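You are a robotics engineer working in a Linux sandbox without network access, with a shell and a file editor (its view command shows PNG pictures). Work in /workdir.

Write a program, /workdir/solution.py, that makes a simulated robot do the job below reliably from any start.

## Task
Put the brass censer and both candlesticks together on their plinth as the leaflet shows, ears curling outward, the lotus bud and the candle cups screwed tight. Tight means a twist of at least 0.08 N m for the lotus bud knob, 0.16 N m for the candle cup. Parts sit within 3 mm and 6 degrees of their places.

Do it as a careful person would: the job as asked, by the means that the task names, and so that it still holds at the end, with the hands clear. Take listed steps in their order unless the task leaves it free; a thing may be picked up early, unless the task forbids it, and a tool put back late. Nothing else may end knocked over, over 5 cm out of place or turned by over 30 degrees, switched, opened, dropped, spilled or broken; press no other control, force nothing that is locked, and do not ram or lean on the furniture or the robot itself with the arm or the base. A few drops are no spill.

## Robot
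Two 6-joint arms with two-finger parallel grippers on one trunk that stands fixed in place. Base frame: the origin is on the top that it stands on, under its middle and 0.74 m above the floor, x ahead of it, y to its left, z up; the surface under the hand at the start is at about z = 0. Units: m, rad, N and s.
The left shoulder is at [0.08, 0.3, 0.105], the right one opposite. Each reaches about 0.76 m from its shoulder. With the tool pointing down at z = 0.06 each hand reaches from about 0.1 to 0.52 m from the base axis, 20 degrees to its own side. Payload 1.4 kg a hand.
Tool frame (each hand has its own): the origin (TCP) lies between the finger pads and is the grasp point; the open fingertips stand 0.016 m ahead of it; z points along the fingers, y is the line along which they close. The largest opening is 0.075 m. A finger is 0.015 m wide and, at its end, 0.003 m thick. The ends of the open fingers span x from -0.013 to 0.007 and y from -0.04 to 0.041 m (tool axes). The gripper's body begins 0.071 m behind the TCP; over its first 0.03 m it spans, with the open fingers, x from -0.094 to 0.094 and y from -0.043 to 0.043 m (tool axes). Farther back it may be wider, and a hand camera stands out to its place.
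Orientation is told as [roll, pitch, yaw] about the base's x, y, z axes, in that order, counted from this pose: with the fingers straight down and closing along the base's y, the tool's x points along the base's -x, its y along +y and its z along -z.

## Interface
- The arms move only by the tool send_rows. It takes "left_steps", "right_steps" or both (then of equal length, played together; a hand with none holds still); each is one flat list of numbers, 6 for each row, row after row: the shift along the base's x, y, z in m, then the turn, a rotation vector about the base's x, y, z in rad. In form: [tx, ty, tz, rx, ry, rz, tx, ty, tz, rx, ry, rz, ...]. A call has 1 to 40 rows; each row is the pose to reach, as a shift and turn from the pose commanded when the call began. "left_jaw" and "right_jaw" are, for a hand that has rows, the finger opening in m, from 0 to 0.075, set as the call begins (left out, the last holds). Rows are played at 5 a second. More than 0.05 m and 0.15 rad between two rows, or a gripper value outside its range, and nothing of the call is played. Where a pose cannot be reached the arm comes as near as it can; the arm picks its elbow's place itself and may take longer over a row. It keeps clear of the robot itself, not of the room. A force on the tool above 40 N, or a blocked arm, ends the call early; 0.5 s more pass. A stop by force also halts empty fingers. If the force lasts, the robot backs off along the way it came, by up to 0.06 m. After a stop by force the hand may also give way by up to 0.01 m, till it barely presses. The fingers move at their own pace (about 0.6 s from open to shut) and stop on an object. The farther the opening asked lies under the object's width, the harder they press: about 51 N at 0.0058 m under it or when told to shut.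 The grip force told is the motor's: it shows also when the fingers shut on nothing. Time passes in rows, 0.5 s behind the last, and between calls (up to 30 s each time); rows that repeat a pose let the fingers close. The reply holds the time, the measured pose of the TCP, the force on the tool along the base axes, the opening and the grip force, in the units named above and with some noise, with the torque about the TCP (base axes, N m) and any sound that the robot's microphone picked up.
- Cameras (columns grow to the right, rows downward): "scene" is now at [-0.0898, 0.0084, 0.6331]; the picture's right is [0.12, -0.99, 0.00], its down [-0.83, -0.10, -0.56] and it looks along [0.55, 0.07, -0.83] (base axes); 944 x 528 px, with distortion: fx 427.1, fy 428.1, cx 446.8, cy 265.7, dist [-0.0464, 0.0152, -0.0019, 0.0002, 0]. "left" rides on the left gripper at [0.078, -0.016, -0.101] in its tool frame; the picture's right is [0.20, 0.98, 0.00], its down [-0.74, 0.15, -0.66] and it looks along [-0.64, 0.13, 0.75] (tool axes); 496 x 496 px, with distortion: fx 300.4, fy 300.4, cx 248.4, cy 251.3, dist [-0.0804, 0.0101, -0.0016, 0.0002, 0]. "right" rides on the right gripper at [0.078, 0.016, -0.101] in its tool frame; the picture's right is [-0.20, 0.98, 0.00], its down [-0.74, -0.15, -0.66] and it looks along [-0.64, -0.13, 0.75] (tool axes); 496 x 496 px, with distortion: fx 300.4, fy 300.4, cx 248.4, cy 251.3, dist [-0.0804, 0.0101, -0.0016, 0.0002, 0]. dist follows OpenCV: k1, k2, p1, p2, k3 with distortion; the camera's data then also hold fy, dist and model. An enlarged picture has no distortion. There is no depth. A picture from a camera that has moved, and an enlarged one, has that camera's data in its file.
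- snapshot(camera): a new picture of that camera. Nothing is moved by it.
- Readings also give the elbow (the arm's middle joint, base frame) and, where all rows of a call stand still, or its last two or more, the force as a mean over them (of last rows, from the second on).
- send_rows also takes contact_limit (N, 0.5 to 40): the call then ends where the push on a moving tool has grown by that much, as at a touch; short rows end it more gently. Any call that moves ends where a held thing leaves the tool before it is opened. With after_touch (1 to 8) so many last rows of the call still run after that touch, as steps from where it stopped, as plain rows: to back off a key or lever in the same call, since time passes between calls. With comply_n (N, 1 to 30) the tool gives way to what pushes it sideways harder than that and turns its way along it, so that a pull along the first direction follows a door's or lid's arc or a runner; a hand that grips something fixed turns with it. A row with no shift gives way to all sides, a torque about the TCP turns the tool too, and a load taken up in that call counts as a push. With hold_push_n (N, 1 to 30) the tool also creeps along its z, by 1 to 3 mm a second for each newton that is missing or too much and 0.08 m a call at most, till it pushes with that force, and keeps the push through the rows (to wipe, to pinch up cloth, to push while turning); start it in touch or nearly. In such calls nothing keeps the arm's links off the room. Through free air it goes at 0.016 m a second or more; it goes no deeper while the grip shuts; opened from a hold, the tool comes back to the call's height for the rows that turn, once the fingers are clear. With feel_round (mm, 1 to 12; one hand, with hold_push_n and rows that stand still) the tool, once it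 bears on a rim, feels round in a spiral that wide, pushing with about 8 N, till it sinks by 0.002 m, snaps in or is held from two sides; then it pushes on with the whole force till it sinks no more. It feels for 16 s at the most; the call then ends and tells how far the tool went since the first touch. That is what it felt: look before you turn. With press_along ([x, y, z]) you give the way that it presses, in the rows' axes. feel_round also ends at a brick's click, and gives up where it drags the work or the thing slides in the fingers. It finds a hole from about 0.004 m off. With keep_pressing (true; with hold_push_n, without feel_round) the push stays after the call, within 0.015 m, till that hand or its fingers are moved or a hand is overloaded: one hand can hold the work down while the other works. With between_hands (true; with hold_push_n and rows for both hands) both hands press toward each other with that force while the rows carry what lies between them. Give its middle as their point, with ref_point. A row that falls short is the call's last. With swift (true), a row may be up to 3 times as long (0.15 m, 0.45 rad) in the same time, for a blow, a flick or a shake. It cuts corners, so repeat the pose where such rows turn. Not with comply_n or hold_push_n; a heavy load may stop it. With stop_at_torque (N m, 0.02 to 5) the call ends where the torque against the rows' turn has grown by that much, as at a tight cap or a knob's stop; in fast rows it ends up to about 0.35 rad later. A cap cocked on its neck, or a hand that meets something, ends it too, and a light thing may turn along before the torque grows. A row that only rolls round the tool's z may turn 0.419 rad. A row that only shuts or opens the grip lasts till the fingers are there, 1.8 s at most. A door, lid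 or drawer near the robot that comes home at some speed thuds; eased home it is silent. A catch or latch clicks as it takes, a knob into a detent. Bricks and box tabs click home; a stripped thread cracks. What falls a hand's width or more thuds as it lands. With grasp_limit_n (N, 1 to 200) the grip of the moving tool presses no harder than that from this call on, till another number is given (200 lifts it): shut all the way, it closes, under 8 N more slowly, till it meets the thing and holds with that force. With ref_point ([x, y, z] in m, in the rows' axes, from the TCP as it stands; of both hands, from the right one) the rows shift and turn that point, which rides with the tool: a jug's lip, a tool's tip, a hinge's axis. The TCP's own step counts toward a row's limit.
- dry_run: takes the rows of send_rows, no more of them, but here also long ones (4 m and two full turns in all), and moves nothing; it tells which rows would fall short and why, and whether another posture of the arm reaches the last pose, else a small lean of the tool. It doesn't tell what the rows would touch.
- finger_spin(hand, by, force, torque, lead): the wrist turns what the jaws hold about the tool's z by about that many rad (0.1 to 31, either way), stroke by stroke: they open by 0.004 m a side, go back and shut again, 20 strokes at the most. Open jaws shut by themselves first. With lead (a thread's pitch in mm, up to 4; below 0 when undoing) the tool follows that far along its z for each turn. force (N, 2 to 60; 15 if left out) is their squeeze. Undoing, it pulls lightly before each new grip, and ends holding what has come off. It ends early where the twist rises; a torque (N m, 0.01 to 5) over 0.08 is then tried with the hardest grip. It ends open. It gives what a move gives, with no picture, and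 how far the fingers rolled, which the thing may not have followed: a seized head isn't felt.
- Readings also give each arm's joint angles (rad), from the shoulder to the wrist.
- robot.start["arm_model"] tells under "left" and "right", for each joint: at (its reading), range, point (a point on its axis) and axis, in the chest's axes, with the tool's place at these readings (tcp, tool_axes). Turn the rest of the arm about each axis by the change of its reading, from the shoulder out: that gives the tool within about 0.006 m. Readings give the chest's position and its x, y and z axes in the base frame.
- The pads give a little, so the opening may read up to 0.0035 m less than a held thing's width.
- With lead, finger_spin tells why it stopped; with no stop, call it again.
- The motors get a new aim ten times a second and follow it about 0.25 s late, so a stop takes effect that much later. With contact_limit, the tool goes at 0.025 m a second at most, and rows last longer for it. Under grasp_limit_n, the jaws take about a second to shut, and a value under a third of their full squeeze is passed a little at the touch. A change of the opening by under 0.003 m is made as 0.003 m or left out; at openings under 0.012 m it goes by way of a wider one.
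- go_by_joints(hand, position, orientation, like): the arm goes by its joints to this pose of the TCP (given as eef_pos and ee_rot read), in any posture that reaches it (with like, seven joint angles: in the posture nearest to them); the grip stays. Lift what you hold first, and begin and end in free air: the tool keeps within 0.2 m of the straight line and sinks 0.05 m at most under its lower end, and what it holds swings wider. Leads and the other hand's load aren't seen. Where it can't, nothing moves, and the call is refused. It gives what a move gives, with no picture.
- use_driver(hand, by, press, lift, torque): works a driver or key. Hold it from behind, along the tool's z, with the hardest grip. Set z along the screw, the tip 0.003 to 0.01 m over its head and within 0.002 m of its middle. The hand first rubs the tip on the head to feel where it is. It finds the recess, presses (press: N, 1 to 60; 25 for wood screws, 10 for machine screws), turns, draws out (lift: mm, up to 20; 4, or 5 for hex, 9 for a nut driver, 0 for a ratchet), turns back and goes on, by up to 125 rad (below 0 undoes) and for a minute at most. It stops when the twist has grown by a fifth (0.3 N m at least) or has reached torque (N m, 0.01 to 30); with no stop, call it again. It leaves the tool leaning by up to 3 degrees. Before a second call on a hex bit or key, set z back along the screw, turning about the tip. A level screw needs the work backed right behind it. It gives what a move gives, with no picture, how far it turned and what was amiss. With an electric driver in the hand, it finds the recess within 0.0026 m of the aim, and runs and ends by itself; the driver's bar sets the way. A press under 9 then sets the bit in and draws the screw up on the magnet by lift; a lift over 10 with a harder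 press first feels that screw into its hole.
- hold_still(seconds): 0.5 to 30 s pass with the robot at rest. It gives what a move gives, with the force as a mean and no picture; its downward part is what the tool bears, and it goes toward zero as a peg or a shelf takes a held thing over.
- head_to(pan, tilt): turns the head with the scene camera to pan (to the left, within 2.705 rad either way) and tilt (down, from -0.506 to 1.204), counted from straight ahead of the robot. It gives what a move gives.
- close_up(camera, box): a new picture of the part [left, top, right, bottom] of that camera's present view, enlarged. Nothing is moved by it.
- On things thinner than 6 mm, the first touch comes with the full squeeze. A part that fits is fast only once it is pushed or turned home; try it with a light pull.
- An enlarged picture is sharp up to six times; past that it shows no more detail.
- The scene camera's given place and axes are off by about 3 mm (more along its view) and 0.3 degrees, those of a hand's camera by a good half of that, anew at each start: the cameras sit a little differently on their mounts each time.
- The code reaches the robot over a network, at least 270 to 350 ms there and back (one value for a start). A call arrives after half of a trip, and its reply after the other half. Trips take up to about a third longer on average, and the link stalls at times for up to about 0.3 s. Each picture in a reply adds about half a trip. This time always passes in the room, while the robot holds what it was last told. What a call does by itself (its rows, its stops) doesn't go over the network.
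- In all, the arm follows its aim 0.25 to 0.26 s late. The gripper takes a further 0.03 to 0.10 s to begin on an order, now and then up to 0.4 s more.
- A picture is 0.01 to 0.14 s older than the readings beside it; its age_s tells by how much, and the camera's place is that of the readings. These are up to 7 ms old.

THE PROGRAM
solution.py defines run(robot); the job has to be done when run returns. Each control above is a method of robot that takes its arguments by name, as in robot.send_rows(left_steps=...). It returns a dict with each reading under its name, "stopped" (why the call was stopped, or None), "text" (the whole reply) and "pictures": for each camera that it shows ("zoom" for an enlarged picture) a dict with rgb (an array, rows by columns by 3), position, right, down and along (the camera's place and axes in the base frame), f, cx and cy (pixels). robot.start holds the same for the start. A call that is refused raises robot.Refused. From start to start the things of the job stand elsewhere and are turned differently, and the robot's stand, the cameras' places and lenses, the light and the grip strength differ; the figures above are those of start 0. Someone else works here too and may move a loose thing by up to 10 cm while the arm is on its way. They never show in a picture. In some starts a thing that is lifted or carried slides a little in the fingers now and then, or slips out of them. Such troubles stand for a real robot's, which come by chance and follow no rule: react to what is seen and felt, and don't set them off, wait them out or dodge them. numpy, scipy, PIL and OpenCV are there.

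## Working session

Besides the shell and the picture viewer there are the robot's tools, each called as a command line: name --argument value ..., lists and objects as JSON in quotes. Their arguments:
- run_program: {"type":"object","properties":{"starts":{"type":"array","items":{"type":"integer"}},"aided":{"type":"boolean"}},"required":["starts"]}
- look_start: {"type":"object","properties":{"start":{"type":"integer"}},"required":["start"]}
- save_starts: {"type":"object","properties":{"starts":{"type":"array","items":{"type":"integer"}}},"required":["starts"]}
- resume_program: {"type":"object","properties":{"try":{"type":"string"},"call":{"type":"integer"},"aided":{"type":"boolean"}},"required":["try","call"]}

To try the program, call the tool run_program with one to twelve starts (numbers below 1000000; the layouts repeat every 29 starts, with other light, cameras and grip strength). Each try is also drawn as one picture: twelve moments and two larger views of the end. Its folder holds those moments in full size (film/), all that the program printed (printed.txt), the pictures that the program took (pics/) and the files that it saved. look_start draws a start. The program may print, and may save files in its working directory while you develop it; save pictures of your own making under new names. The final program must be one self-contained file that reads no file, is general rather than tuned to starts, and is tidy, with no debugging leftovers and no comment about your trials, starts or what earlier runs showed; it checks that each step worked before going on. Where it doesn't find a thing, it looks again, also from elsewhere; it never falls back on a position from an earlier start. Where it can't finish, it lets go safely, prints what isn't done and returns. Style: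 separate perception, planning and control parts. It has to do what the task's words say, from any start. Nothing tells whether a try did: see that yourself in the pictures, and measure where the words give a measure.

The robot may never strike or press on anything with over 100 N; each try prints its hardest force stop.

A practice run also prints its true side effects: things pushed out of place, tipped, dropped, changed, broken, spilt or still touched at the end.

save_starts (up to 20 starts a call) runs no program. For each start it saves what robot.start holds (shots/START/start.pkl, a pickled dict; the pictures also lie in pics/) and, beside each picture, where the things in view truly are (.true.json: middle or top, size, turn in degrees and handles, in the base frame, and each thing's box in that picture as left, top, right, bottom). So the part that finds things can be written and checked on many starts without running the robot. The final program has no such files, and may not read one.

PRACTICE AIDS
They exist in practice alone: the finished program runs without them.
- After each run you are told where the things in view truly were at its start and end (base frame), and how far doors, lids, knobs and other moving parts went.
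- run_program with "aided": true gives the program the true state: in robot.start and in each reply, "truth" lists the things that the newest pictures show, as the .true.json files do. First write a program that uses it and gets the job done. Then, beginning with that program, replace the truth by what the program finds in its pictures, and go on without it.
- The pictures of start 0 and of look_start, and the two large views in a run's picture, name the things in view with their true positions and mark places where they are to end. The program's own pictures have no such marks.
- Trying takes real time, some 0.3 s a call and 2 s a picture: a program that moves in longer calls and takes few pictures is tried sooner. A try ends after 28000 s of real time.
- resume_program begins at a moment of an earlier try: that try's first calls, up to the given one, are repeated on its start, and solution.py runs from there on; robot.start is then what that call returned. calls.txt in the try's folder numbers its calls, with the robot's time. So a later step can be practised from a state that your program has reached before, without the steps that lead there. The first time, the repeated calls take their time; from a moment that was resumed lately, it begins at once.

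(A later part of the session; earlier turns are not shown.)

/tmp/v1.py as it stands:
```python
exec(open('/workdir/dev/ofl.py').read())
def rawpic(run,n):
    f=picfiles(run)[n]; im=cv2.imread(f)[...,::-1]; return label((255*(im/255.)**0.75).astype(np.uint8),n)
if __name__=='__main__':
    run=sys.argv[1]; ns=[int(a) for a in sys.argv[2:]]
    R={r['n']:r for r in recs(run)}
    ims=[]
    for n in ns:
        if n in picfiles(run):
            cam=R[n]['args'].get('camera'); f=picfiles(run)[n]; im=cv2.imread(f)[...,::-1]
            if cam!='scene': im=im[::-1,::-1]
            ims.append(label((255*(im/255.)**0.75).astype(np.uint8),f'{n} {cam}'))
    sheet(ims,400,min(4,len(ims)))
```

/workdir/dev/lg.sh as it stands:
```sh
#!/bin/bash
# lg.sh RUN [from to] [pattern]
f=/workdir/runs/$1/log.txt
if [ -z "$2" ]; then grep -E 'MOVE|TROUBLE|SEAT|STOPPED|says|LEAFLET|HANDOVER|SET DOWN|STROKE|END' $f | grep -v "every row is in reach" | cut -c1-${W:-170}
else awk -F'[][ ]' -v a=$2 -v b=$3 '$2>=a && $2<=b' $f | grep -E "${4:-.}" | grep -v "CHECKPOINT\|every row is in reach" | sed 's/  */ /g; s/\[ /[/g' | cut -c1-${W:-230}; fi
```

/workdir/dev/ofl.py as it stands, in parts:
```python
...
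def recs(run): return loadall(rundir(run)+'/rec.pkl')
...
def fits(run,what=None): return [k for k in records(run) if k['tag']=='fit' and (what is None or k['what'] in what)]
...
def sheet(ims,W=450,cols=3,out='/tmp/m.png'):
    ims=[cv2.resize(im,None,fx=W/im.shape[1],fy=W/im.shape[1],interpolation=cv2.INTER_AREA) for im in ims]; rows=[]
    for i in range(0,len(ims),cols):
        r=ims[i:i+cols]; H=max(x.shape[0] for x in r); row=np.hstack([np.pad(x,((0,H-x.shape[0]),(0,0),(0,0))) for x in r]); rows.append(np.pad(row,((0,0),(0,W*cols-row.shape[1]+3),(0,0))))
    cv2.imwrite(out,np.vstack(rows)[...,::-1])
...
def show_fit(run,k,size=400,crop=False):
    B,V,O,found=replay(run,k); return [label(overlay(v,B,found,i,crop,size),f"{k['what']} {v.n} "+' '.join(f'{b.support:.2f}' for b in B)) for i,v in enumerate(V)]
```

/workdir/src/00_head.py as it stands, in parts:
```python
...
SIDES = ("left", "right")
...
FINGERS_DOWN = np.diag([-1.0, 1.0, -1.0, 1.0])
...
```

```bash
cd /workdir && cat > dev/tr.py <<'EOF'
exec(open('/workdir/dev/ofl.py').read())
run,a,b,name=sys.argv[1],int(sys.argv[2]),int(sys.argv[3]),sys.argv[4]
last=None
for r in recs(run):
    if a<=r['n']<=b:
        p=r['reply']; t=' '.join(f"{x['name'][-5:]}{np.round(np.array(x['centre'])*1000).astype(int).tolist()}{x.get('yaw',''):}" for x in p.get('truth') or [] if name in x['name'])
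        if 'left_width' in p and r['name']!='head_to':
            s=[s for s in SIDES if s+'_steps' in r['args'] or r['args'].get('hand')==s]
            print(r['n'],r['name'][:4],p['clock'],*[f"{x[0]} w{p[x+'_width']*1000:.1f} f{p[x+'_gripper_force']:.0f} {np.round(np.array(p[x+'_eef_pos'])*1000).astype(int).tolist()} F{p[x+'_wrist_force']}" for x in s],t if t!=last else '')
            last=t
        elif t!=last: print(r['n'],r['name'][:4],t); last=t
EOF
python3 dev/tr.py 025_start13 540 603 ear; W=150 dev/lg.sh 025_start13 535 603 | grep -v "grip r ear\|scan"; python3 /tmp/v1.py 025_start13 544 545 551 552 553 554 556 557 568 569 572 573
```

```text
540 clos r ear[252, -297, 48]-91.0 r ear[297, -298, 48]-91.0
542 send 1009.4 r w26.2 f0 [295, -273, 80] F[0.2, -0.1, 1.0] 
543 send 1011.1 r w26.2 f0 [295, -278, 68] F[0.3, 0.7, 0.2] 
544 send 1012.9 r w8.1 f57 [295, -278, 68] F[0.3, -0.4, 1.3] 
545 send 1015.0 r w6.7 f57 [294, -277, 103] F[-1.2, 0.2, -1.4] r ear[252, -297, 48]-90.0 r ear[297, -309, 58]-90.0
548 send 1018.2 r w7.0 f57 [298, -273, 93] F[-2.7, 3.9, 20.2] r ear[253, -298, 47]-90.0 r ear[300, -306, 51]-92.0
549 send 1025.0 r w6.7 f57 [302, -274, 93] F[-1.1, -1.7, 1.5] r ear[254, -299, 48]-92.0 r ear[303, -310, 51]-90.0
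550 send 1026.5 r w6.7 f57 [294, -278, 101] F[-0.8, 0.4, -2.9] r ear[253, -299, 48]-92.0 r ear[294, -314, 58]-91.0
555 send 1040.5 r w6.7 f57 [250, -8, 322] F[0.3, -1.0, 0.0] r ear[263, -291, 48]-72.0 r ear[266, 40, 307]163.0
558 send 1048.4 l w25.7 f0 [258, 66, 326] F[1.2, -0.6, 3.7] r ear[263, -291, 48]-72.0 r ear[265, 40, 307]163.0
560 send 1050.6 l w25.7 f0 [270, 38, 311] F[-0.5, 1.0, 0.6] 
561 send 1052.0 l w25.7 f0 [275, 29, 306] F[1.1, 0.5, 0.0] 
562 send 1053.8 l w7.6 f57 [274, 28, 303] F[0.0, 1.8, 0.8] r ear[263, -291, 48]-72.0 r ear[268, 39, 308]163.0
563 send 1055.1 l w7.6 f57 [274, 28, 303] F[0.4, -0.5, -0.3] 
564 send 1056.3 r w6.7 f57 [253, -8, 323] F[-0.3, -0.1, 0.3] 
565 send 1058.1 r w25.7 f0 [253, -8, 323] F[0.3, 0.8, 1.0] 
566 send 1060.0 r w25.7 f0 [240, -46, 326] F[-0.1, 0.8, 0.6] 
570 send 1070.6 r w25.7 f0 [152, -628, 269] F[1.2, -2.6, 2.0] 
571 send 1072.7 l w7.6 f57 [233, -3, 285] F[1.4, 0.6, 0.0] r ear[263, -291, 48]-72.0 r ear[228, 10, 286]142.0
574 send 1081.7 r w28.6 f0 [189, -50, 350] F[1.1, 0.2, 0.3] r ear[263, -291, 48]-72.0 r ear[228, 10, 285]142.0
576 send 1083.9 r w28.6 f0 [198, -25, 338] F[-0.1, 0.4, 0.3] 
577 send 1085.3 r w28.6 f0 [201, -15, 333] F[-0.1, -1.2, 1.5] 
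578 send 1087.2 r w9.2 f57 [201, -14, 332] F[-0.2, -0.8, 0.6] 
579 send 1088.4 r w8.9 f57 [201, -14, 332] F[0.4, -0.3, 0.8] r ear[263, -291, 48]-72.0 r ear[228, 9, 285]142.0
580 send 1089.6 l w7.6 f57 [231, -3, 283] F[0.9, 0.5, -0.3] r ear[263, -291, 48]-72.0 r ear[227, 9, 284]142.0
581 send 1091.5 l w26.5 f0 [232, -3, 283] F[0.9, -0.2, 0.1] r ear[263, -291, 48]-72.0 r ear[228, 9, 284]142.0
582 send 1093.3 l w26.5 f0 [221, 36, 290] F[-0.3, -2.2, -1.1] 
586 send 1105.8 l w26.5 f0 [152, 626, 271] F[1.1, 0.5, 1.7] r ear[263, -291, 48]-72.0 r ear[228, 9, 285]142.0
587 send 1108.5 r w8.9 f58 [356, -81, 342] F[-1.8, 1.5, -0.2] r ear[263, -291, 48]-72.0 r ear[386, -42, 310]157.0
590 send 1117.3 l w26.5 f0 [375, -6, 344] F[-0.9, 1.8, -3.3] 
592 send 1119.6 l w26.5 f0 [388, -26, 319] F[-3.1, 3.1, -4.4] 
593 send 1121.0 l w26.5 f0 [390, -34, 313] F[0.6, -0.7, 0.9] 
594 send 1122.9 l w7.3 f57 [390, -34, 312] F[0.3, -1.3, 0.9] r ear[263, -291, 48]-72.0 r ear[387, -42, 310]157.0
595 send 1124.1 l w7.3 f57 [390, -34, 312] F[-0.7, 1.4, -1.1] 
596 send 1125.3 r w8.9 f57 [356, -81, 341] F[-0.5, 0.5, -1.4] 
597 send 1127.2 r w27.8 f0 [356, -81, 341] F[-0.1, 0.9, 0.2] 
598 send 1129.0 r w27.8 f0 [341, -118, 344] F[0.2, 2.0, 0.0] 
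602 send 1139.2 r w27.8 f0 [153, -628, 270] F[1.2, -2.0, 2.4] 
603 send 1141.9 l w7.3 f57 [234, 0, 303] F[0.7, -0.2, 1.8] r ear[263, -291, 48]-72.0 r ear[233, -5, 307]112.0
[540 1006s] locate r ear [-0. -0.9 -0.4 -0.9 0.2 -1.6] 0.83 83:0.85,179:0.82 ERR[0.9 -0.8 -1.2] cam[-0.3 0.1 0.2]
[543 1011s] at grasp [0.5 -0.2 0.2 0.2 -0.1 -0.3]
[544 1013s] shut 0.0081 57.0
[547 1015s] tenon [[1.0, 0.17, 0.81], [1.0, 0.54, 0.44]]
[552 1026s] tenon [[1.0, 0.38, 0.61], [1.0, 0.63, 0.35]]
[552 1026s] lifted [0.1 -0.6 -1.6 -0.2 0.2 -0.1] 0.0067
[554 1026s] HANDOVER 4.6 0 [0.256 -0.006 0.305]
[559 1048s] offered r ear [2.6 -0.9 0.1 0.4 -0.2 0.3] 0.67 155:0.67 ERR[0.4 -20.2 -0.5] cam[-1.4 0.5 -0.1]
[561 1052s] at grasp [1.1 -0.1 0.2 0.2 -0.1 0.4]
[562 1054s] shut 0.0076 57.4
[569 1060s] HANDOVER 4.5 2 [0.233 -0.003 0.28 ]
[575 1082s] offered r ear [1.1 -0.4 -1. 0. -0. 0. ] 0.59 185:0.59 ERR[-0.4 -8.4 7. ] cam[-0.6 0.2 0.6]
[577 1085s] at grasp [0.3 -0.2 -0.9 -0.2 -0.2 0.1]
[578 1087s] shut 0.0092 56.6
[585 1093s] HANDOVER 4.7 0 [0.361 -0.078 0.328]
[591 1117s] offered r ear [2.2 0.2 -1.4 -0.3 -0. 0.5] 0.69 199:0.69 ERR[-1.5 -1.1 2.5] cam[-1.2 -0.1 0.8]
[593 1121s] at grasp [-1.1 0.6 1.2 0.2 -0.1 -0. ]
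[594 1123s] shut 0.0073 57.1
[601 1129s] HANDOVER 3.9 1 [0.231 0. 0.301]
```

View /tmp/m.png

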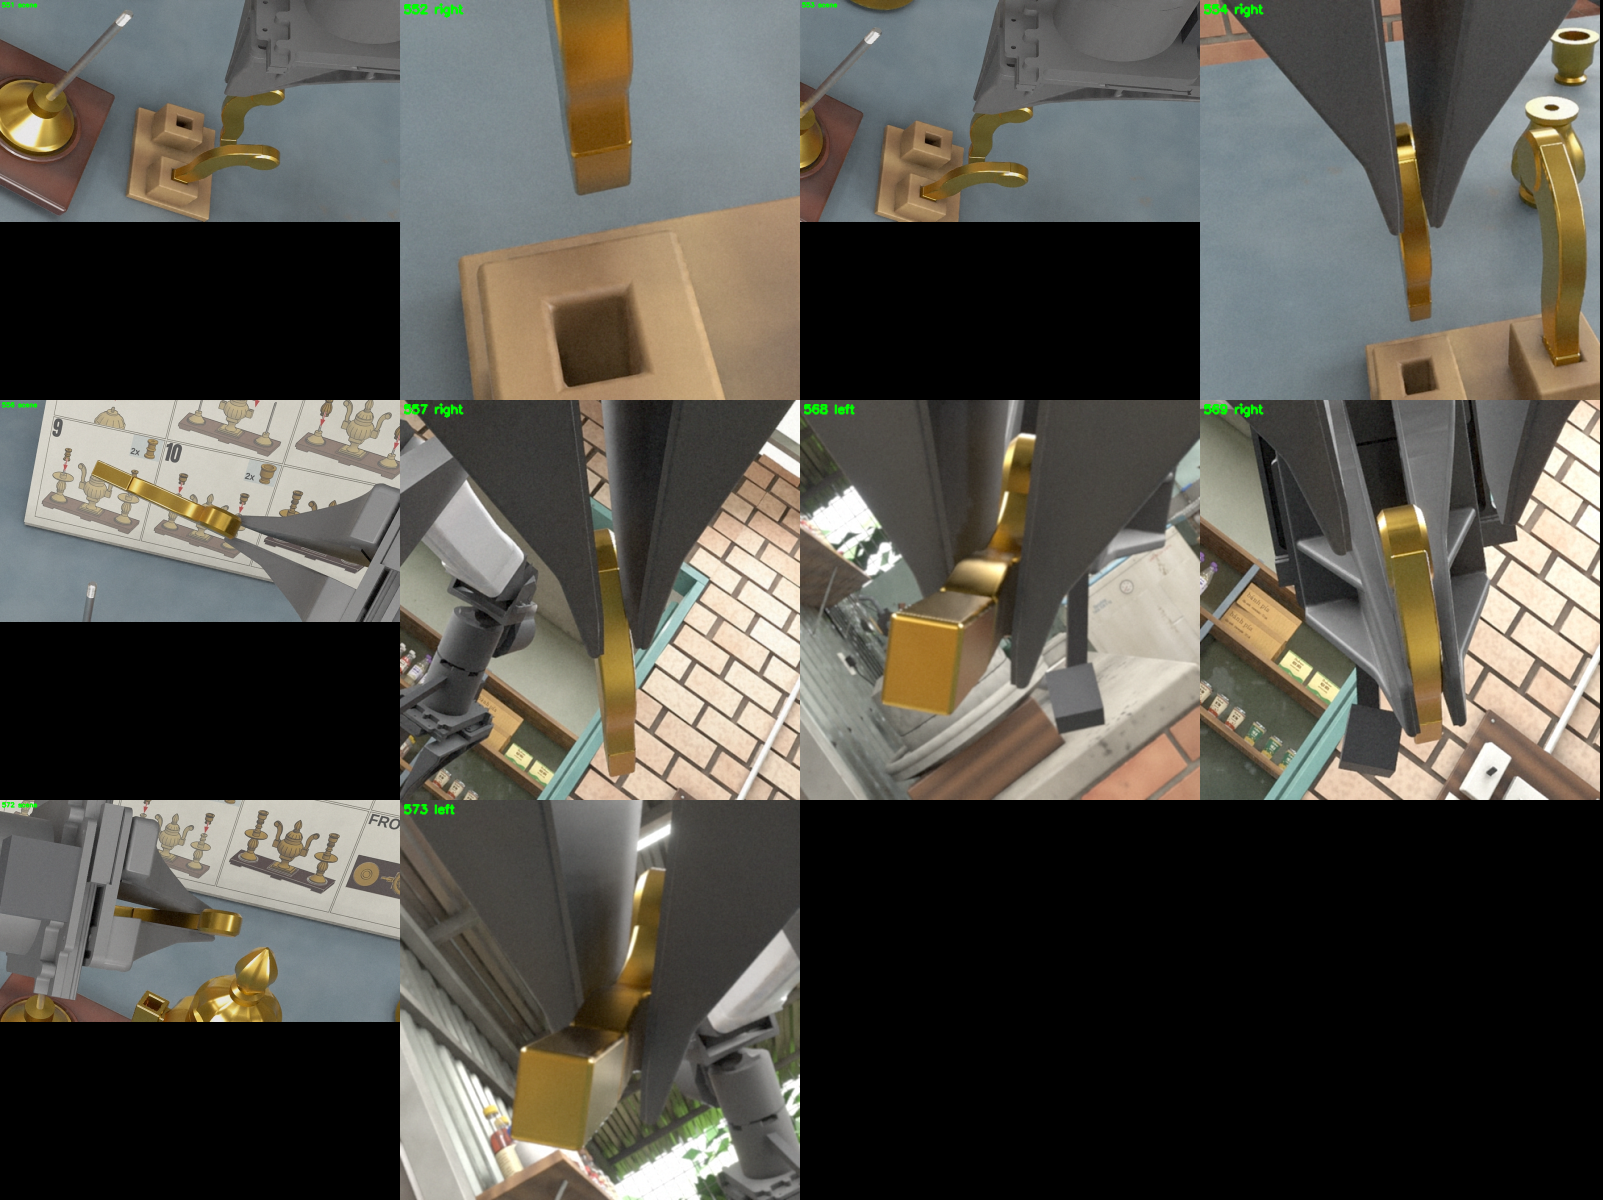

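```bash
cd /workdir && W=150 dev/lg.sh 025_start21 566 600 | grep -v "scan"; python3 dev/tr.py 025_start21 572 590 stem; W=150 dev/lg.sh 025_start35 808 840 | grep -v "scan"; python3 dev/tr.py 025_start35 812 830 neck; python3 - <<'EOF'
exec(open('/workdir/dev/ofl.py').read())
for run,n in (('025_start21',576),('025_start35',817),('025_start13',544),('025_start33',539)):
    r=[r for r in recs(run) if r['n']==n][0]; p=r['reply']; s=[s for s in SIDES if s+'_steps' in r['args']][0]
    R=Rotation.from_euler('xyz',p[s+'_ee_rot']).as_matrix()@FINGERS_DOWN[:3,:3]; print(run,R[:,2].round(2),R[:,1].round(2))
EOF
```

```text
[572 995s] locate stem [-0.4 0.1 0.1 0. 0. 0.1] 0.82 161:0.78,207:0.84 ERR[0.2 0.4 0.1] cam[-0.5 -0. -0.8]
[575 1000s] at grasp [0.4 -0.7 -0.7 -0.1 -0.1 -0.2]
[576 1002s] shut 0.0231 51.1
[577 1004s] send_rows STOPPED stopped in row 6 (right hand): the held thing left the tool; the commanded pose is now the measured one ['stopped in row
[578 1005s] TROUBLE the fluted stem slipped out of the fingers
[586 1018s] blob scene [0.388 -0.152 0.02 ] 0.029 ('fluted stem', array([0.3845, -0.1512, 0.0001]), 0.83, 0)
[586 1018s] MOVE fluted stem [0.3 0.428 0. ] left 0 30 0.8 (True, array([0.279, 0.182, 0.056]))
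[592 1027s] locate stem [0.2 0.1 0.1 0. 0. 0.1] 0.85 193:0.84,194:0.86 ERR[0.7 0. 0.1] cam[-0.2 -0.9 -1. ]
[595 1032s] at grasp [0.4 -1. -1.8 -0. 0.3 -0.1]
[596 1034s] shut 0.0228 50.9
[597 1036s] lifted [-1. -1.1 -0.8 0. 0.2 0.2] 0.0228
[599 1036s] grip stem [-0.1 1. 0.3 1.2 0.5 0. ] 0.87 132:0.87,160:0.87 ERR[1. 0.5 0.3] cam[0.1 -0.4 -0.1]
572 clos  stem[300, 428, 25]-77.0  stem[384, -151, 25]-105.0
574 send 998.5 r w41.4 f0 [374, -156, 68] F[0.6, -1.3, 0.9] 
575 send 1000.2 r w41.4 f0 [379, -150, 57] F[0.4, 0.6, 0.1] 
576 send 1002.0 r w23.1 f51 [379, -150, 57] F[-0.8, -0.8, 0.7]  stem[300, 428, 25]-77.0  stem[384, -150, 25]-105.0
577 send 1004.0 r w0.0 f38 [385, -150, 98] F[-1.2, -0.2, -1.3]  stem[300, 428, 25]-77.0  stem[384, -151, 25]-106.0
578 go_b 1005.1 r w0.0 f38 [389, -148, 101] F[-0.1, 0.5, 0.5] 
579 send 1006.4 r w0.0 f37 [388, -148, 101] F[0.3, 0.2, 0.0] 
580 send 1008.2 r w41.4 f0 [388, -148, 101] F[0.7, 0.0, -0.6] 
581 send 1010.1 r w41.4 f0 [371, -159, 133] F[0.5, 0.7, -0.4] 
582 send 1012.0 r w41.4 f0 [406, -163, 224] F[-0.1, 0.4, -3.1] 
583 send 1016.5 r w41.4 f0 [152, -630, 271] F[0.2, 2.7, -3.4] 
587 send 1024.1 l w26.4 f0 [251, 529, 180] F[1.1, 2.1, 1.5] 
590 send 1027.4 l w42.3 f0 [274, 405, 83] F[1.4, 2.4, 1.3] 
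[813 1411s] locate neck [0.9 -0.4 0. 0.1 0.1 0.3] 0.88 118:0.88,238:0.88 ERR[0.1 -1.3 0. ] cam[0. -1.1 -0.7]
[816 1416s] at grasp [-0.7 -0.4 0.4 -0. 0.4 0.2]
[817 1418s] shut 0.0239 54.0
[818 1420s] send_rows STOPPED stopped in row 6 (left hand): the held thing left the tool; the commanded pose is now the measured one ['stopped in row 
[819 1421s] TROUBLE the plain neck slipped out of the fingers
[827 1434s] blob scene [0.436 0.458 0.02 ] 0.026 ('plain neck', array([0.4354, 0.4808, 0.0126]), 0.87, 90)
[827 1434s] MOVE plain neck [0.435 0.481 0.013] left 0 60 1.2 (True, array([0.289, 0.209, 0.122]))
[833 1444s] locate neck [1. 0.2 -0.1 0.3 0.4 0. ] 0.86 25:0.62,194:0.89 ERR[0.3 -0.2 -0.8] cam[-0.7 -0.1 -0.4]
[836 1448s] at grasp [0.1 -0. -0.2 -0.3 -0.2 0.2]
[837 1450s] shut 0.0238 54.6
[838 1452s] lifted [0.4 0.6 -2.4 0.1 0.5 -0.1] 0.0238
[840 1452s] grip neck [-0.3 -0.2 -0.4 -0.6 -0.5 1.1] 0.88 173:0.88 ERR[0.7 -0.4 -0. ] cam[0. 0. 0.]
812 clos  neck[429, 493, 19]-109.0  neck[296, -54, 141]1.0
815 send 1414.4 l w43.7 f0 [415, 493, 55] F[-3.8, -1.2, -0.3] 
816 send 1415.9 l w43.7 f0 [420, 496, 46] F[-1.2, -0.7, 0.6] 
817 send 1417.7 l w23.9 f54 [422, 496, 47] F[-0.9, -0.7, 0.6] 
818 send 1420.4 l w0.0 f39 [424, 498, 84] F[-0.4, 0.7, -0.5]  neck[446, 465, 13]-148.0  neck[296, -54, 141]1.0
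819 go_b 1421.4 l w0.0 f38 [425, 499, 86] F[2.5, 0.7, 0.4] 
820 send 1422.7 l w0.0 f39 [426, 499, 86] F[0.1, 0.5, 0.1] 
821 send 1424.5 l w42.7 f0 [426, 499, 86] F[0.4, -0.3, 0.2] 
822 send 1426.4 l w42.7 f0 [408, 487, 119] F[0.4, 0.3, -0.9] 
823 send 1428.5 l w42.7 f0 [465, 490, 223] F[3.4, 0.5, 1.7] 
824 send 1431.8 l w42.7 f0 [152, 628, 268] F[-0.9, 0.1, -0.8] 
828 send 1439.8 l w42.7 f0 [382, 538, 121] F[-5.1, -1.8, -2.2] 
025_start21 [ 0.46  0.25 -0.85] [-0.48  0.88 -0.  ]
025_start35 [ 0.46  0.31 -0.83] [-0.52  0.86  0.04]
025_start13 [ 0.03 -0.31 -0.95] [1.   0.04 0.02]
025_start33 [-0.07 -0.62 -0.78] [ 0.99 -0.1  -0.01]
```

```bash
cd /workdir && W=200 dev/lg.sh 025_start1 612 700 | awk '!/grip r ear/ || !seen[$1]++' | grep -v "scan" | head -60; cat > /tmp/v2.py <<'EOF'
exec(open('/workdir/dev/ofl.py').read())
run=sys.argv[1]; ims=[]
for a in sys.argv[2:]:
    n,i=(a.split(':')+['0'])[:2]; K=[k for k in fits(run) if k['n']==int(n)]
    k=max(K,key=lambda k:k['support'][0]) if i=='b' else K[int(i)]
    ims+=show_fit(run,k,400)
sheet(ims,400,min(4,len(ims)))
EOF
python3 /tmp/v2.py 025_start1 644:0 644:b 649:0 649:b
```

```text
[612 1052s] inspect s bud [0.8 -0.2 0.9 0.3 0.3 -0. ] 0.77 61:0.67,145:0.77,137:0.82 ERR[0.8 -0.5 1.5] | stack [1. -0.1 0. -0. -0. 0.1] 0.77 67:0.83,82:0.62,82:0.87 cam[-0.4 -0.3 -0.1] cam[-0.2 0.3 0.
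[612 1052s] inspect s bud [1. -0.2 0.9 0.2 0.3 0. ] 0.78 60:0.73,144:0.78,139:0.81 ERR[1. -0.5 1.5] | stack [1.1 -0.1 0. -0. -0. 0.1] 0.77 67:0.85,79:0.61,82:0.87 cam[-0.4 -0.3 -0.1] cam[-0.1 0.3 0.6]
[612 1052s] SEAT lotus bud [0.3 1. 0.4] 0.4
[612 1052s] MOVE censer ear [0.267 -0.407 0.005] right 0 15 1.7 (True, array([0.27 , -0.104, 0.095]))
[620 1070s] locate r ear [0.5 -0.7 -0.7 0.4 0.5 -0.6] 0.80 54:0.70,181:0.83 ERR[0.5 -0.7 -1.7] cam[-0.9 0.4 -0.1]
[623 1075s] at grasp [0.3 0.1 0.7 0.1 0.1 0.1]
[624 1077s] shut 0.0075 54.8
[627 1079s] tenon [[1.0, 1.0, 0.0], [1.0, 0.95, 0.02]]
[627 1079s] lifted [0.4 0.5 -1.9 -0. -0. -0.3] 0.0075
[629 1079s] grip r ear [-0.4 -0.6 1.8 -0. 0.3 0.3] 0.78 57:0.74,51:0.83 ERR[1.7 -1.8 -1.4] cam[0.3 0. 0.2]
[635 1095s] watch left [0.13 0.12 0.15]
[639 1102s] grip r ear [0. -1.8 1.3 -0.2 0.1 -0.2] 0.81 16:0.84,48:0.78,24:0.84 ERR[0.2 -0.5 0.9] | stack [1.2 0.6 0. -0. 0. -2. ] 0.72 127:0.67,168:0.73,113:0.75 cam[-0.2 0.4 -0.1] cam[-0.1 -1.3 0.8]
[641 1108s] settle [0.3 -0.5 2.4 -0. 0.2 -0. ]
[644 1108s] grip r ear [0.1 -0.4 -0.3 -0.3 -0.3 -0.1] 0.60 42:0.60 ERR[0.3 -0.3 0.8] | stack [0.3 0.1 0.1 -0. 0. -0.4] 0.69 128:0.67,103:0.72,124:0.69 cam[0.3 0.2 0. ] cam[-0.4 0. -0.3]
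[644 1108s] miss [0. -1. 1.2 -0.2 -0.1 0.4] 0.0075
[645 1117s] settle [-0.6 -0.2 3.6 -0.2 0.2 -0.2]
[646 1118s] settle [0.1 0. 2.9 -0.1 0.1 -0.1]
[649 1118s] grip r ear [0.5 -1. -0.2 -1.2 -0.6 0. ] 0.63 46:0.63 ERR[-0.5 0.3 -0.1] | stack [0.3 -0. 0.1 0. 0. -0.8] 0.70 131:0.71,110:0.74,130:0.66 cam[0.1 0.1 0. ] cam[-0.2 0.1 -0.1]
[649 1118s] miss [-3.6 20.1 9.8 32.7 4. 1. ] 0.0075
[649 1118s] TROUBLE the right arm cannot follow its way
[650 1127s] SET DOWN [0.19 0.1 0. ]
[654 1143s] blob scene [0.341 0.046 0.02 ] 0.015 None
[656 1143s] blob right [0.312 0.111 0.02 ] 0.017 None
[659 1148s] grip r ear [-0.2 -0. -0.5 -0.1 0.6 0.6] 0.55 83:0.45,83:0.65 ERR[3.6 0.7 6.3] cam[0.2 -0.3 0. ]
[659 1148s] TROUBLE the censer ear has shifted in the fingers
[663 1148s] plinth linth [6.8 1.3 -0. 0. 0. 1.8] 0.88 22:0.85,49:0.89,116:0.88 ERR[0.8 -0.7 3.5]
[666 1155s] blob scene [0.181 0.103 0.02 ] 0.011 None
[670 1161s] SET DOWN [0.19 0.1 0. ]
[677 1175s] grip r ear [0.5 -0.1 -0.6 1.2 1.4 -0.7] 0.51 101:0.25,115:0.74 ERR[2.7 -0.4 -0.9] cam[-0.4 -0.3 -0.2]
[678 1180s] home [0.1 0.1 0.4 -0.3 0.1 0.1] [1.5, 1.2, 5.3]
[683 1186s] locate r ear [-0.6 2.8 -0.1 -0. 0. 2.7] 0.20 171:0.12,224:0.26 cam[-0.5 -0.5 0.1]
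[683 1186s] TROUBLE the censer ear is not where it was
[690 1197s] plinth linth [3.6 -3.2 -0. 0. 0. -0.2] 0.88 116:0.88,94:0.89,135:0.88 ERR[1.6 -1.2 3.5]
[693 1201s] blob scene [0.175 0.106 0.02 ] 0.038 ('censer ear', array([0.1433, 0.1307, 0.004 ]), 0.81, 91)
[697 1208s] MOVE censer ear [0.313 -0.41 0.005] right 0 8 1.9 (True, array([0.272, -0.104, 0.095]))
```

View /tmp/m.png

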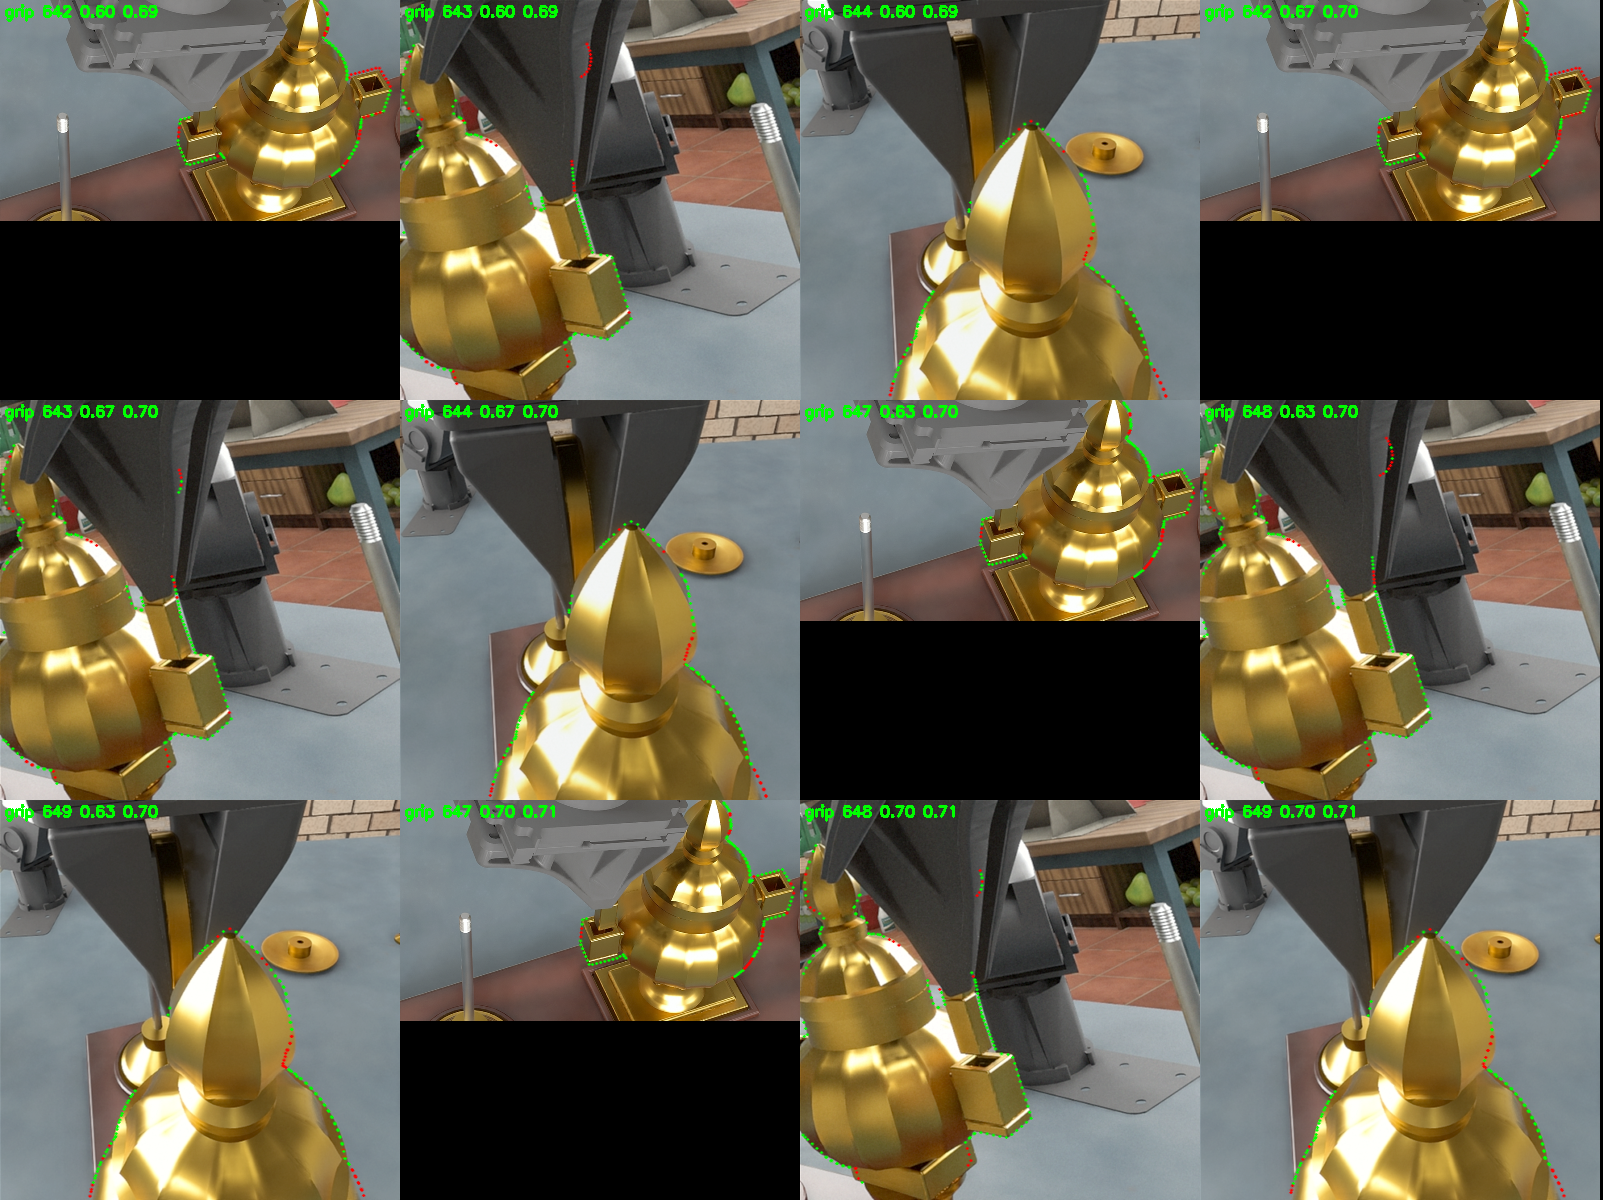

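```bash
cd /workdir && cat src/40_find.py; sed -n 1,168p src/35_fit.py
```

```text
# =============================================================================
# Perception: finding things
# =============================================================================

SURE, LIKELY = 0.7, 0.5
TABLE_AREA = (-0.06, 0.72), (-0.88, 0.88)
EAR_IN_BLOCK = shift(z=5 * MM) @ turn(1, 3 * DEG)


def table_coloured(rgb):
    return rgb[..., 2] - rgb[..., 0] > 0.03 * (rgb[..., 2] + rgb[..., 0])


def grown(mask, pixels):
    return cv2.dilate(mask.astype(np.uint8), cv2.getStructuringElement(cv2.MORPH_ELLIPSE, (2 * pixels + 1,) * 2))


def find_plinth(view, arms):
    """The best place for the plinth's dark red top in a wide view; None if none is good."""
    step, half = 4 * MM, 52
    grid = level_grid((-0.1, 0.7), (-0.7, 0.7), step, PLINTH_TOP)
    colours = view.colours_at(grid)
    red, green, blue = np.moveaxis(colours, -1, 0)
    evidence = ((red - green > 0.03 * (red + green)) & (red - green > 1.3 * (green - blue))) * 1.0 - table_coloured(colours)
    evidence *= cv2.remap(silhouette(view, arms), view.pixels(grid).astype(np.float32), None, cv2.INTER_NEAREST) == 0
    offsets, best = level_grid((-half * step, (half + 0.5) * step), (-half * step, (half + 0.5) * step), step, 0), None
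    for yaw in np.arange(0, 180, 2) * DEG:
        outside = (abs(apply(turn(2, -yaw), offsets)) - PLINTH.high)[..., :2].max(-1)
        top, border = outside < 0, (outside > 0) & (outside < 0.025)
        score = cv2.filter2D(evidence, -1, top / top.sum() - border / border.sum(), borderType=cv2.BORDER_CONSTANT)
        if score.max() > (best[0] if best else 0.8):
            best = score.max(), standing(*grid.reshape(-1, 3)[score.argmax(), :2], 0, yaw)
    return best and Body(PLINTH, best[1], spread(5, 5, 1.5, 0.15, 0.15, 2))


def find_leaflet(landmarks, rng):
    """The leaflet's leaning board as an obstacle, from the landmarks in its print; None if they show none."""
    points = landmarks[(abs(landmarks - [0.58, 0, 0.17]) < [0.27, 0.8, 0.13]).all(1)]
    if len(points) < 30:
        return None
    corners = points[rng.integers(0, len(points), (200, 3))]
    normals = np.cross(corners[:, 1] - corners[:, 0], corners[:, 2] - corners[:, 0])
    near = (abs(((points[:, None] - corners[:, 0]) * unit(normals)).sum(-1)) < 4 * MM) & (norm(normals) > 1e-3)
    points = points[near[:, near.sum(0).argmax()]]
    if len(points) < 25:
        return None
    normal = np.linalg.svd(points - points.mean(0), full_matrices=False)[2][2]
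    frame = standing(*points.mean(0)[:2], 0, np.arctan(normal[1] / normal[0]))
    local = apply(inverse(frame), points) / MM
    slope, foot = np.polyfit(local[:, 2], local[:, 0], 1)
    left, right = np.percentile(local[:, 1], [1, 99])
    span = min(left - 30, right - 400), max(right + 30, left + 400)
    side = [(foot - 6, 0), (foot + 285 * slope - 6, 285), (foot + 285 * slope + 40, 285), (foot + 285 * slope + 90, 0)]
    return Body(Shape("leaflet", [Piece(np.array([(x, y, z) for x, z in side for y in span]) * MM, "paper", None)]), frame)


def brass_blobs(view, known):
    """Patches of brass on the table that no known body explains, as (place, radius), largest first."""
    wooden = [body for body in known if body.shape.look == "wood"]
    explained = silhouette(view, [body for body in known if body not in wooden])
    brass = (tint(view.smooth, "brass") > 0.8) & (grown(explained, 2 if view.camera == "scene" else 7) == 0)
    count, labels, boxes, _ = cv2.connectedComponentsWithStats(grown(brass, 2))
    table = table_coloured(view.smooth) | (silhouette(view, wooden) > 0)
    blobs = []
    for label in np.flatnonzero(boxes[1:, 4] > 40) + 1:
        left, top, width, height, _ = boxes[label]
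        window = np.s_[max(top - 8, 0):top + height + 8, max(left - 8, 0):left + width + 8]
        own = labels[window] == label
        place = view.on_level([left + width / 2, top + height / 2], 0.02)[0]
        scale = view.scale_at(place)
        area, radius = (brass[window] & own).sum() / scale ** 2, max(width, height) / 2 / scale
        on_table = all(low < value < high for value, (low, high) in zip(place, TABLE_AREA))
        if on_table and area > 1.1e-4 and radius < 0.15 and table[window][(grown(own, 6) > 0) & ~own].mean() > 0.15:
            blobs.append((area, place, radius))
    return [blob[1:] for blob in sorted(blobs, key=lambda blob: -blob[0])]


def well_seen(view, points, blockers):
    """Which points a wide view shows with room for a part around them."""
    pixels, mask = view.pixels(points), past_fingers(view)
    seen = view.inside(pixels, 30) & ((norm(points - view.eye) < 0.45) | (view.camera == "scene"))
    for corner in itertools.product((-25, 25), repeat=2):
        seen[seen] = mask[tuple((pixels[seen] + corner).astype(int).T[::-1])] > 0
    seen[seen] = ~hidden(view.eye, points[seen], blockers, 8 * MM)
    return seen


def usual_rests(shape):
    """How a part stands at the start: upright, but the bud lies and the ears are in their block."""
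    if shape is KNOB:
        return [rest for rest in shape.rests if abs(rest[2, 2]) < 0.5]
    return [EAR_IN_BLOCK if shape is EAR else np.eye(4)]


def grip_guesses(grip, tool):
    """A gripped part as it may sit in the hand: as before, and then ever farther slid and swung."""
    shape, pinch = grip.part.shape, tool @ shift(z=FINGER_END / 2)
    give = 4.0 if grip.hold.slanted else 1.2

    def guess(pose, doubt, sinking):
        carry = lever(pinch, pose[:3, 3])
        body = Body(shape, pose, carry @ doubt @ carry.T + spread(0, 0, sinking, 0, 0, 0))
        body.hand = grip.side
        return body

    pose = tool @ grip.pose
    if grip.anchor is None:
        yield guess(pose, spread(0.9, 0.5, 0.9, give, 1.5, give), 0.8)
    else:
        yield guess(tool @ grip.anchor, spread(0.5, 0.4, 0.5, 0.8, 1.2, 0.8), 0.6)
    farthest = min(apply(pose, shape.corners)[:, 2].max() - pinch[2, 3] + 0.012, 0.05)
    drops = np.arange(0, max(farthest, 0.007), 0.006)
    ways = [(drop, 1, 0) for drop in sorted(np.r_[drops, np.arange(-0.03, 0, 0.006)], key=lambda drop: abs(drop - 0.004))]
    ways += [(0, axis, 7 * sign) for axis in (0, 2) for sign in (-1, 1) if give > 2]
    for drop, axis, swing in ways + [(drop, 1, swing) for swing in (-9, 9, -20, 20, -33, 33) for drop in drops[:3]]:
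        yield guess(shift(z=-drop) @ pinch @ turn(axis, swing * DEG) @ inverse(pinch) @ pose,
                    spread(2, 0.6, 2, give, 4, give), 2.5)


def post_under(ear):
    """The piece of the ear block that an ear stands in; none if it lies."""
    upright = ear.shape is EAR and lean_of(ear.pose) < 15 * DEG
    return [Body(EAR_POST, standing(*ear.pose[:2, 3], 0, yaw_of(ear.pose)))] * int(upright)


def likely_bodies(view, place, radius, guesses, known):
    """Slides each guess, a (shape, rest), over a blob. Returns the bodies that match best, in order."""
    scale = 750
    patch = view.patch(view.pixels(place), int((2 * radius + 0.03) * scale), scale / view.scale_at(place))
    level = np.clip((tint(patch.rgb, "brass") - 0.35) / 0.55, 0, 1)
    unseen = (silhouette(patch, [body for body in known if body.shape.look != "wood"]) > 0) | ~patch.rgb.any(2)
    level[unseen] = 0.4
    spot = np.array(np.mgrid[:len(level), :len(level)]) - len(level) / 2
    blob = max((level * ~unseen)[np.hypot(*spot) < 1.2 * radius * scale].sum(), 1)
    matches = []
    for shape, rest in guesses:
        height, ranked = apply(rest, shape.centre)[2], []
        start = view.on_level(view.pixels(place), height)[0]
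        for pose in shape.turned(rest, 15 * DEG):
            body = Body(shape, shift(*(start - apply(pose, shape.centre))[:2]) @ pose)
            hulls = [hull for hull, piece in zip(hulls_of(patch, body), shape.pieces) if piece.look == "brass"]
            mask = paint(np.zeros(level.shape, np.uint8), hulls)
            left, top, width, tall = cv2.boundingRect(grown(mask, 5))
            mask = mask[top:top + tall, left:left + width].astype(np.float32)
            if not 0 < mask.sum() < 4 * blob:
                continue
            rim = mask - cv2.GaussianBlur(mask, (0, 0), 2.0)
            fill = cv2.matchTemplate(level, mask, cv2.TM_CCORR) / mask.sum()
            score = cv2.matchTemplate(level, rim, cv2.TM_CCORR) / (rim * mask).sum() * fill
            score += 0.3 * fill * min(mask.sum() / blob, 1)
            rows, columns = np.mgrid[:len(score), :len(score[0])]
            score[np.hypot(columns - left, rows - top) > (radius + 0.01) * scale] = 0
            _, best, _, corner = cv2.minMaxLoc(score)
            moved = patch.on_level(patch.pixels(start) + corner - [left, top], height)[0]
            ranked.append((best, Body(shape, shift(*(moved - start)) @ body.pose)))
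        matches += sorted(ranked, key=lambda match: -match[0])[:2]
    matches.sort(key=lambda match: -match[0])
    return [body for score, body in matches[:6] if score > max(0.3, 0.7 * matches[0][0])]


def brass_shown(view, bodies, others):
    """For each body: how much of it shows beside all else, how much of that is brass, and how much bare table or wood."""
    masks = [paint(np.zeros(view.size[::-1], np.uint8),
                   [hull for hull, piece in zip(hulls_of(view, body), body.shape.pieces) if piece.look == "brass"])
             for body in bodies]
    alone = sum(masks, silhouette(view, [other for other in others if other.shape.look != "wood"])) == 1
    shares = []
    for body, mask in zip(bodies, masks):
        colours = view.rgb[alone & (mask > 0)]
        shown = len(colours) / max(mask.sum(), 1) * view.inside(view.pixels(body.box)).mean()
        brass = tint(colours, "brass") > 0.5
        bare = table_coloured(colours.astype(float)) | (~brass & (tint(colours, "wood") > 0.8))
        shares.append((shown, brass.sum() / max(len(colours), 1), bare.sum() / max(len(colours), 1)))
    return shares


def identify(view, place, radius, guesses, known):
    """The part that best explains a blob in an enlarged view; None if none does."""
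    bodies = likely_bodies(view, place, radius, guesses, known)
    for body in bodies:
        tilt = 0.3 if lean_of(body.pose) < DEG else 2 if post_under(body) else 8
        body.doubt = spread(4, 4, 1.5, tilt, tilt, 10)
        others = known + post_under(body)
        fit_bodies([body], [view], others, 3 * MM)
        body.support *= min(1.0, brass_shown(view, [body], others)[0][1] / 0.75, body.shown / 0.55)
    return max((body for body in bodies if body.support > SURE), key=lambda body: body.evidence, default=None)


def merged(bodies, frame):
    """Several bodies as one, with its origin in frame."""
    pieces = [Piece(apply(inverse(frame) @ body.pose, piece.corners), piece.look, piece.give, piece.round)
              for body in bodies for piece in body.shape.pieces]
    return Body(Shape("stack", pieces), frame)


def table_plane(points, spreads):
    """The change of frame that lays measured points of the table top on z = 0."""
    rows, weights = np.c_[points[:, :2], np.ones(len(points))], 1 / spreads ** 2
    for _ in range(5):
        normal = rows.T @ (rows * weights[:, None]) + np.diag(np.array([0.4 * DEG, 0.4 * DEG, 5 * MM]) ** -2)
        plane = np.linalg.solve(normal, rows.T @ (weights * points[:, 2]))
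        weights = 1 / (spreads ** 2 + (rows @ plane - points[:, 2]) ** 2)
    return nudge(np.eye(4), np.array([0, 0, -plane[2], -plane[1], plane[0], 0]))


# =============================================================================
# Perception: fitting shapes to outlines
# =============================================================================

ROUGHNESS = {"brass": 0.16 * MM, "wood": 0.45 * MM}
EDGE_BIAS = 0.2 * MM
EDGE_POINTS = 6


def spread(*values):
    """A pose covariance from spreads in mm (x, y, z) and degrees (about x, y, z)."""
    return np.diag((np.array(values, float) * np.repeat([MM, DEG], 3)) ** 2)


def lever(frame, point):
    """The matrix that gives the small move of a point on a frame, in the base's axes, from the frame's in its own."""
    carry = np.kron(np.eye(2), frame[:3, :3])
    carry[:3, 3:] = np.cross(frame[:3, :3].T, point - frame[:3, 3]).T
    return carry


def tint(rgb, look):
    """How much colours lean toward a material: about 1 on it, 0 on the table."""
    red, green, blue = (rgb[..., i].astype(np.float32) for i in range(3))
    if look == "brass":
        return np.clip((np.minimum(green, 1.1 * red) - blue) / (green + blue + 16) / 0.3, 0, 1.3)
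    if look == "wood":
        return np.clip((red - np.minimum(green, blue)) / (red + blue + 16) / 0.12 + 0.4, 0, 1.3)
    return np.zeros_like(red)


def hulls_of(view, body):
    """For each piece: its corners on the picture's hull, in order, and their pixels."""
    pixels, first, hulls = view.pixels(apply(body.pose, body.shape.corners)), 0, []
    for piece in body.shape.pieces:
        own = pixels[first:first + len(piece.corners)]
        first += len(own)
        order = cv2.convexHull(own.astype(np.float32), returnPoints=False)[:, 0] if own.min() > -9e3 else []
        hulls.append((order, own[order]))
    return hulls


def paint(mask, hulls):
    for _, pixels in hulls:
        if len(pixels) > 2:
            cv2.fillConvexPoly(mask, np.round(pixels * 16).astype(np.int32), 1, shift=4)
    return mask


def silhouette(view, bodies):
    mask = np.zeros(view.size[::-1], np.uint8)
    for body in bodies:
        pixels = view.pixels(body.box)
        if (pixels.max(0) > 0).all() and (pixels.min(0) < view.size).all():
            paint(mask, hulls_of(view, body))
    return mask


def hidden(eye, points, bodies, margin=0.0):
    """Which points have one of the bodies, grown by margin, between them and the eye."""
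    out = np.zeros(len(points), bool)
    for body in bodies:
        back = inverse(body.pose)
        start = apply(back, eye)
        ways = apply(back, points) - start
        along = np.clip((body.shape.middle - start) @ ways.T / (ways ** 2).sum(1), 0, 1)
        near = np.flatnonzero(norm(start + along[:, None] * ways - body.shape.middle) < body.shape.radius + margin)
        for piece in body.shape.pieces if len(near) else ():
            height, rate = piece.planes[:, :3] @ start + piece.planes[:, 3] - margin, ways[near] @ piece.planes[:, :3].T
            cross = -height / np.where(abs(rate) < 1e-12, 1e-12, rate)
            enter = np.where(rate <= -1e-12, cross, 0.1).max(1)
            leave = np.where(rate > -1e-12, cross, 1).min(1)
            out[near] |= np.maximum(enter, 0.1) < np.minimum(leave, 1 - 3 * MM / norm(ways[near]))
    return out


class Outline:
    """Points on the visible outer outline of a body in a view, with their outward normals."""

    def __init__(self, view, body, others=(), count=220):
        hulls = hulls_of(view, body)
        extent = np.ptp(np.clip(view.pixels(body.box), 0, view.size), axis=0).sum()
        gap = max(1.0, 2 * extent / count)
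        columns = []
        for piece, (order, pixels) in zip(body.shape.pieces, hulls):
            if piece.give is None or len(order) < 3:
                continue
            sides = np.roll(pixels, -1, 0) - pixels
            run = np.r_[0, np.cumsum(norm(sides))]
            marks = np.arange(gap * (0.37 * len(columns) % 1), run[-1], gap)
            edge = np.minimum(np.searchsorted(run, marks, "right") - 1, len(order) - 1)
            start, end = order[edge], np.roll(order, -1)[edge]
            share = ((marks - run[edge]) / np.maximum(norm(sides)[edge], 1e-9))[:, None]
            normals = unit(sides[edge])[:, ::-1] * [1, -1]
            normals *= np.sign(((pixels[edge] - pixels.mean(0)) * normals).sum(1))[:, None]
            grazing = piece.round & (piece.corners[start, 2] != piece.corners[end, 2])
            columns.append((piece.corners[start] * (1 - share) + piece.corners[end] * share, normals,
                            np.maximum(piece.give, 0.012 * grazing), np.full(len(marks), piece.look)))
        if not columns:
            columns = [(np.zeros((0, 3)), np.zeros((0, 2)), np.zeros(0), np.zeros(0, str))]
        points, normals, give, looks = (np.concatenate(c) for c in zip(*columns))
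        places = apply(body.pose, points)
        pixels = view.pixels(places)
        own = paint(np.zeros(view.size[::-1], np.uint8), hulls)
        alike = silhouette(view, [o for o in others if o.shape.look == body.shape.look])

        def covered(mask, distance):
            spot = np.clip(np.round(pixels + distance * normals).astype(int), 0, view.size - 1)
            return mask[spot[:, 1], spot[:, 0]] > 0

        keep = view.inside(pixels, 3) & ~covered(own, 1.6) & ~covered(own, 3.5)
        self.whole = max(keep.sum(), 1)
        keep &= ~covered(alike, 0) & ~covered(alike, 4)
        keep[keep] = ~hidden(view.eye, places[keep], others, 0.7 * MM)
        self.points, self.normals, self.give, self.looks = points[keep], normals[keep], give[keep], looks[keep]
        self.pixels = pixels[keep]
        self.scale = view.scale_at(body.middle)
        self.spacing = gap / self.scale

    def __len__(self):
        return len(self.points)


def tint_slopes(view, look, shrink):
    """Gradient of the tint, in a picture made smaller by shrink; its length is at most 1."""
    key = look, shrink
    if key not in view.slopes:
        small = view.rgb if shrink == 1 else cv2.resize(view.rgb, None, fx=1 / shrink, fy=1 / shrink,
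                                                        interpolation=cv2.INTER_AREA)
        level = cv2.GaussianBlur(np.minimum(tint(small, look), 1), (0, 0), 1.0)
        slope = np.dstack([cv2.Sobel(level, cv2.CV_32F, 1, 0), cv2.Sobel(level, cv2.CV_32F, 0, 1)]) / 8
        view.slopes[key] = slope / np.sqrt((slope ** 2).sum(2, keepdims=True) + 0.1 ** 2)
    return view.slopes[key]


def best_shift(view, outline, reach, shrink=None):
    """The shift in pixels, within reach, that lays an outline best on the picture, and its score."""
    look = outline.looks[0]
    shrink = shrink or max(1, int(round(reach / 12)), int(outline.scale / 1500))
    slopes, used = tint_slopes(view, look, shrink), outline.looks == look
    steps = np.arange(-int(reach / shrink) - 1, int(reach / shrink) + 2)
    spots = np.round((outline.pixels[used] + 0.5) / shrink - 0.5).astype(int)
    columns = np.clip(spots[:, :1] + steps, 0, slopes.shape[1] - 1)
    rows = np.clip(spots[:, 1:] + steps, 0, slopes.shape[0] - 1)
    facing = -np.einsum("nrck,nk->nrc", slopes[rows[:, :, None], columns[:, None, :]],
                        outline.normals[used].astype(np.float32))
    score = (np.maximum(facing, 0) ** 2).mean(0)
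    score *= 1 - 0.1 * (steps[:, None] ** 2 + steps ** 2) / steps[-1] ** 2
    row, column = np.unravel_index(score.argmax(), score.shape)
    return np.array([steps[column], steps[row]]) * float(shrink), float(score.max())


def edges_near(view, outline, reach):
    """For each outline point, the likeliest edges along its normal: offsets (px) and weights."""
    offsets = np.arange(-reach - 5, reach + 5.1, 0.5, dtype=np.float32)
    line = outline.pixels[:, None] + offsets[:, None] * outline.normals[:, None]
    sideways = outline.normals[:, None, ::-1] * [1, -1]
    colours = sum(cv2.remap(view.smooth, (line + s * sideways).astype(np.float32), None, cv2.INTER_LINEAR,
                            borderMode=cv2.BORDER_REPLICATE) for s in (-1.2, 0, 1.2)) / 3
    level = np.zeros(colours.shape[:2], np.float32)
    for look in set(outline.looks):
        level[outline.looks == look] = np.minimum(tint(colours[outline.looks == look], look), 1)
    slope = norm(colours[:, 4:] - colours[:, :-4])[:, 7:-7]
    left, here, right = slope[:, :-2], slope[:, 1:-1], slope[:, 2:]
    inner = np.maximum(level[:, :-20], level[:, 5:-15])
    outer = np.minimum(level[:, 15:-5], level[:, 20:])
    sense = np.clip(0.25 + 1.5 * (inner - outer), 0.03, 1) * np.clip(1.25 - outer, 0.1, 1)
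    sense[outline.looks == "steel"] = 0.6
```

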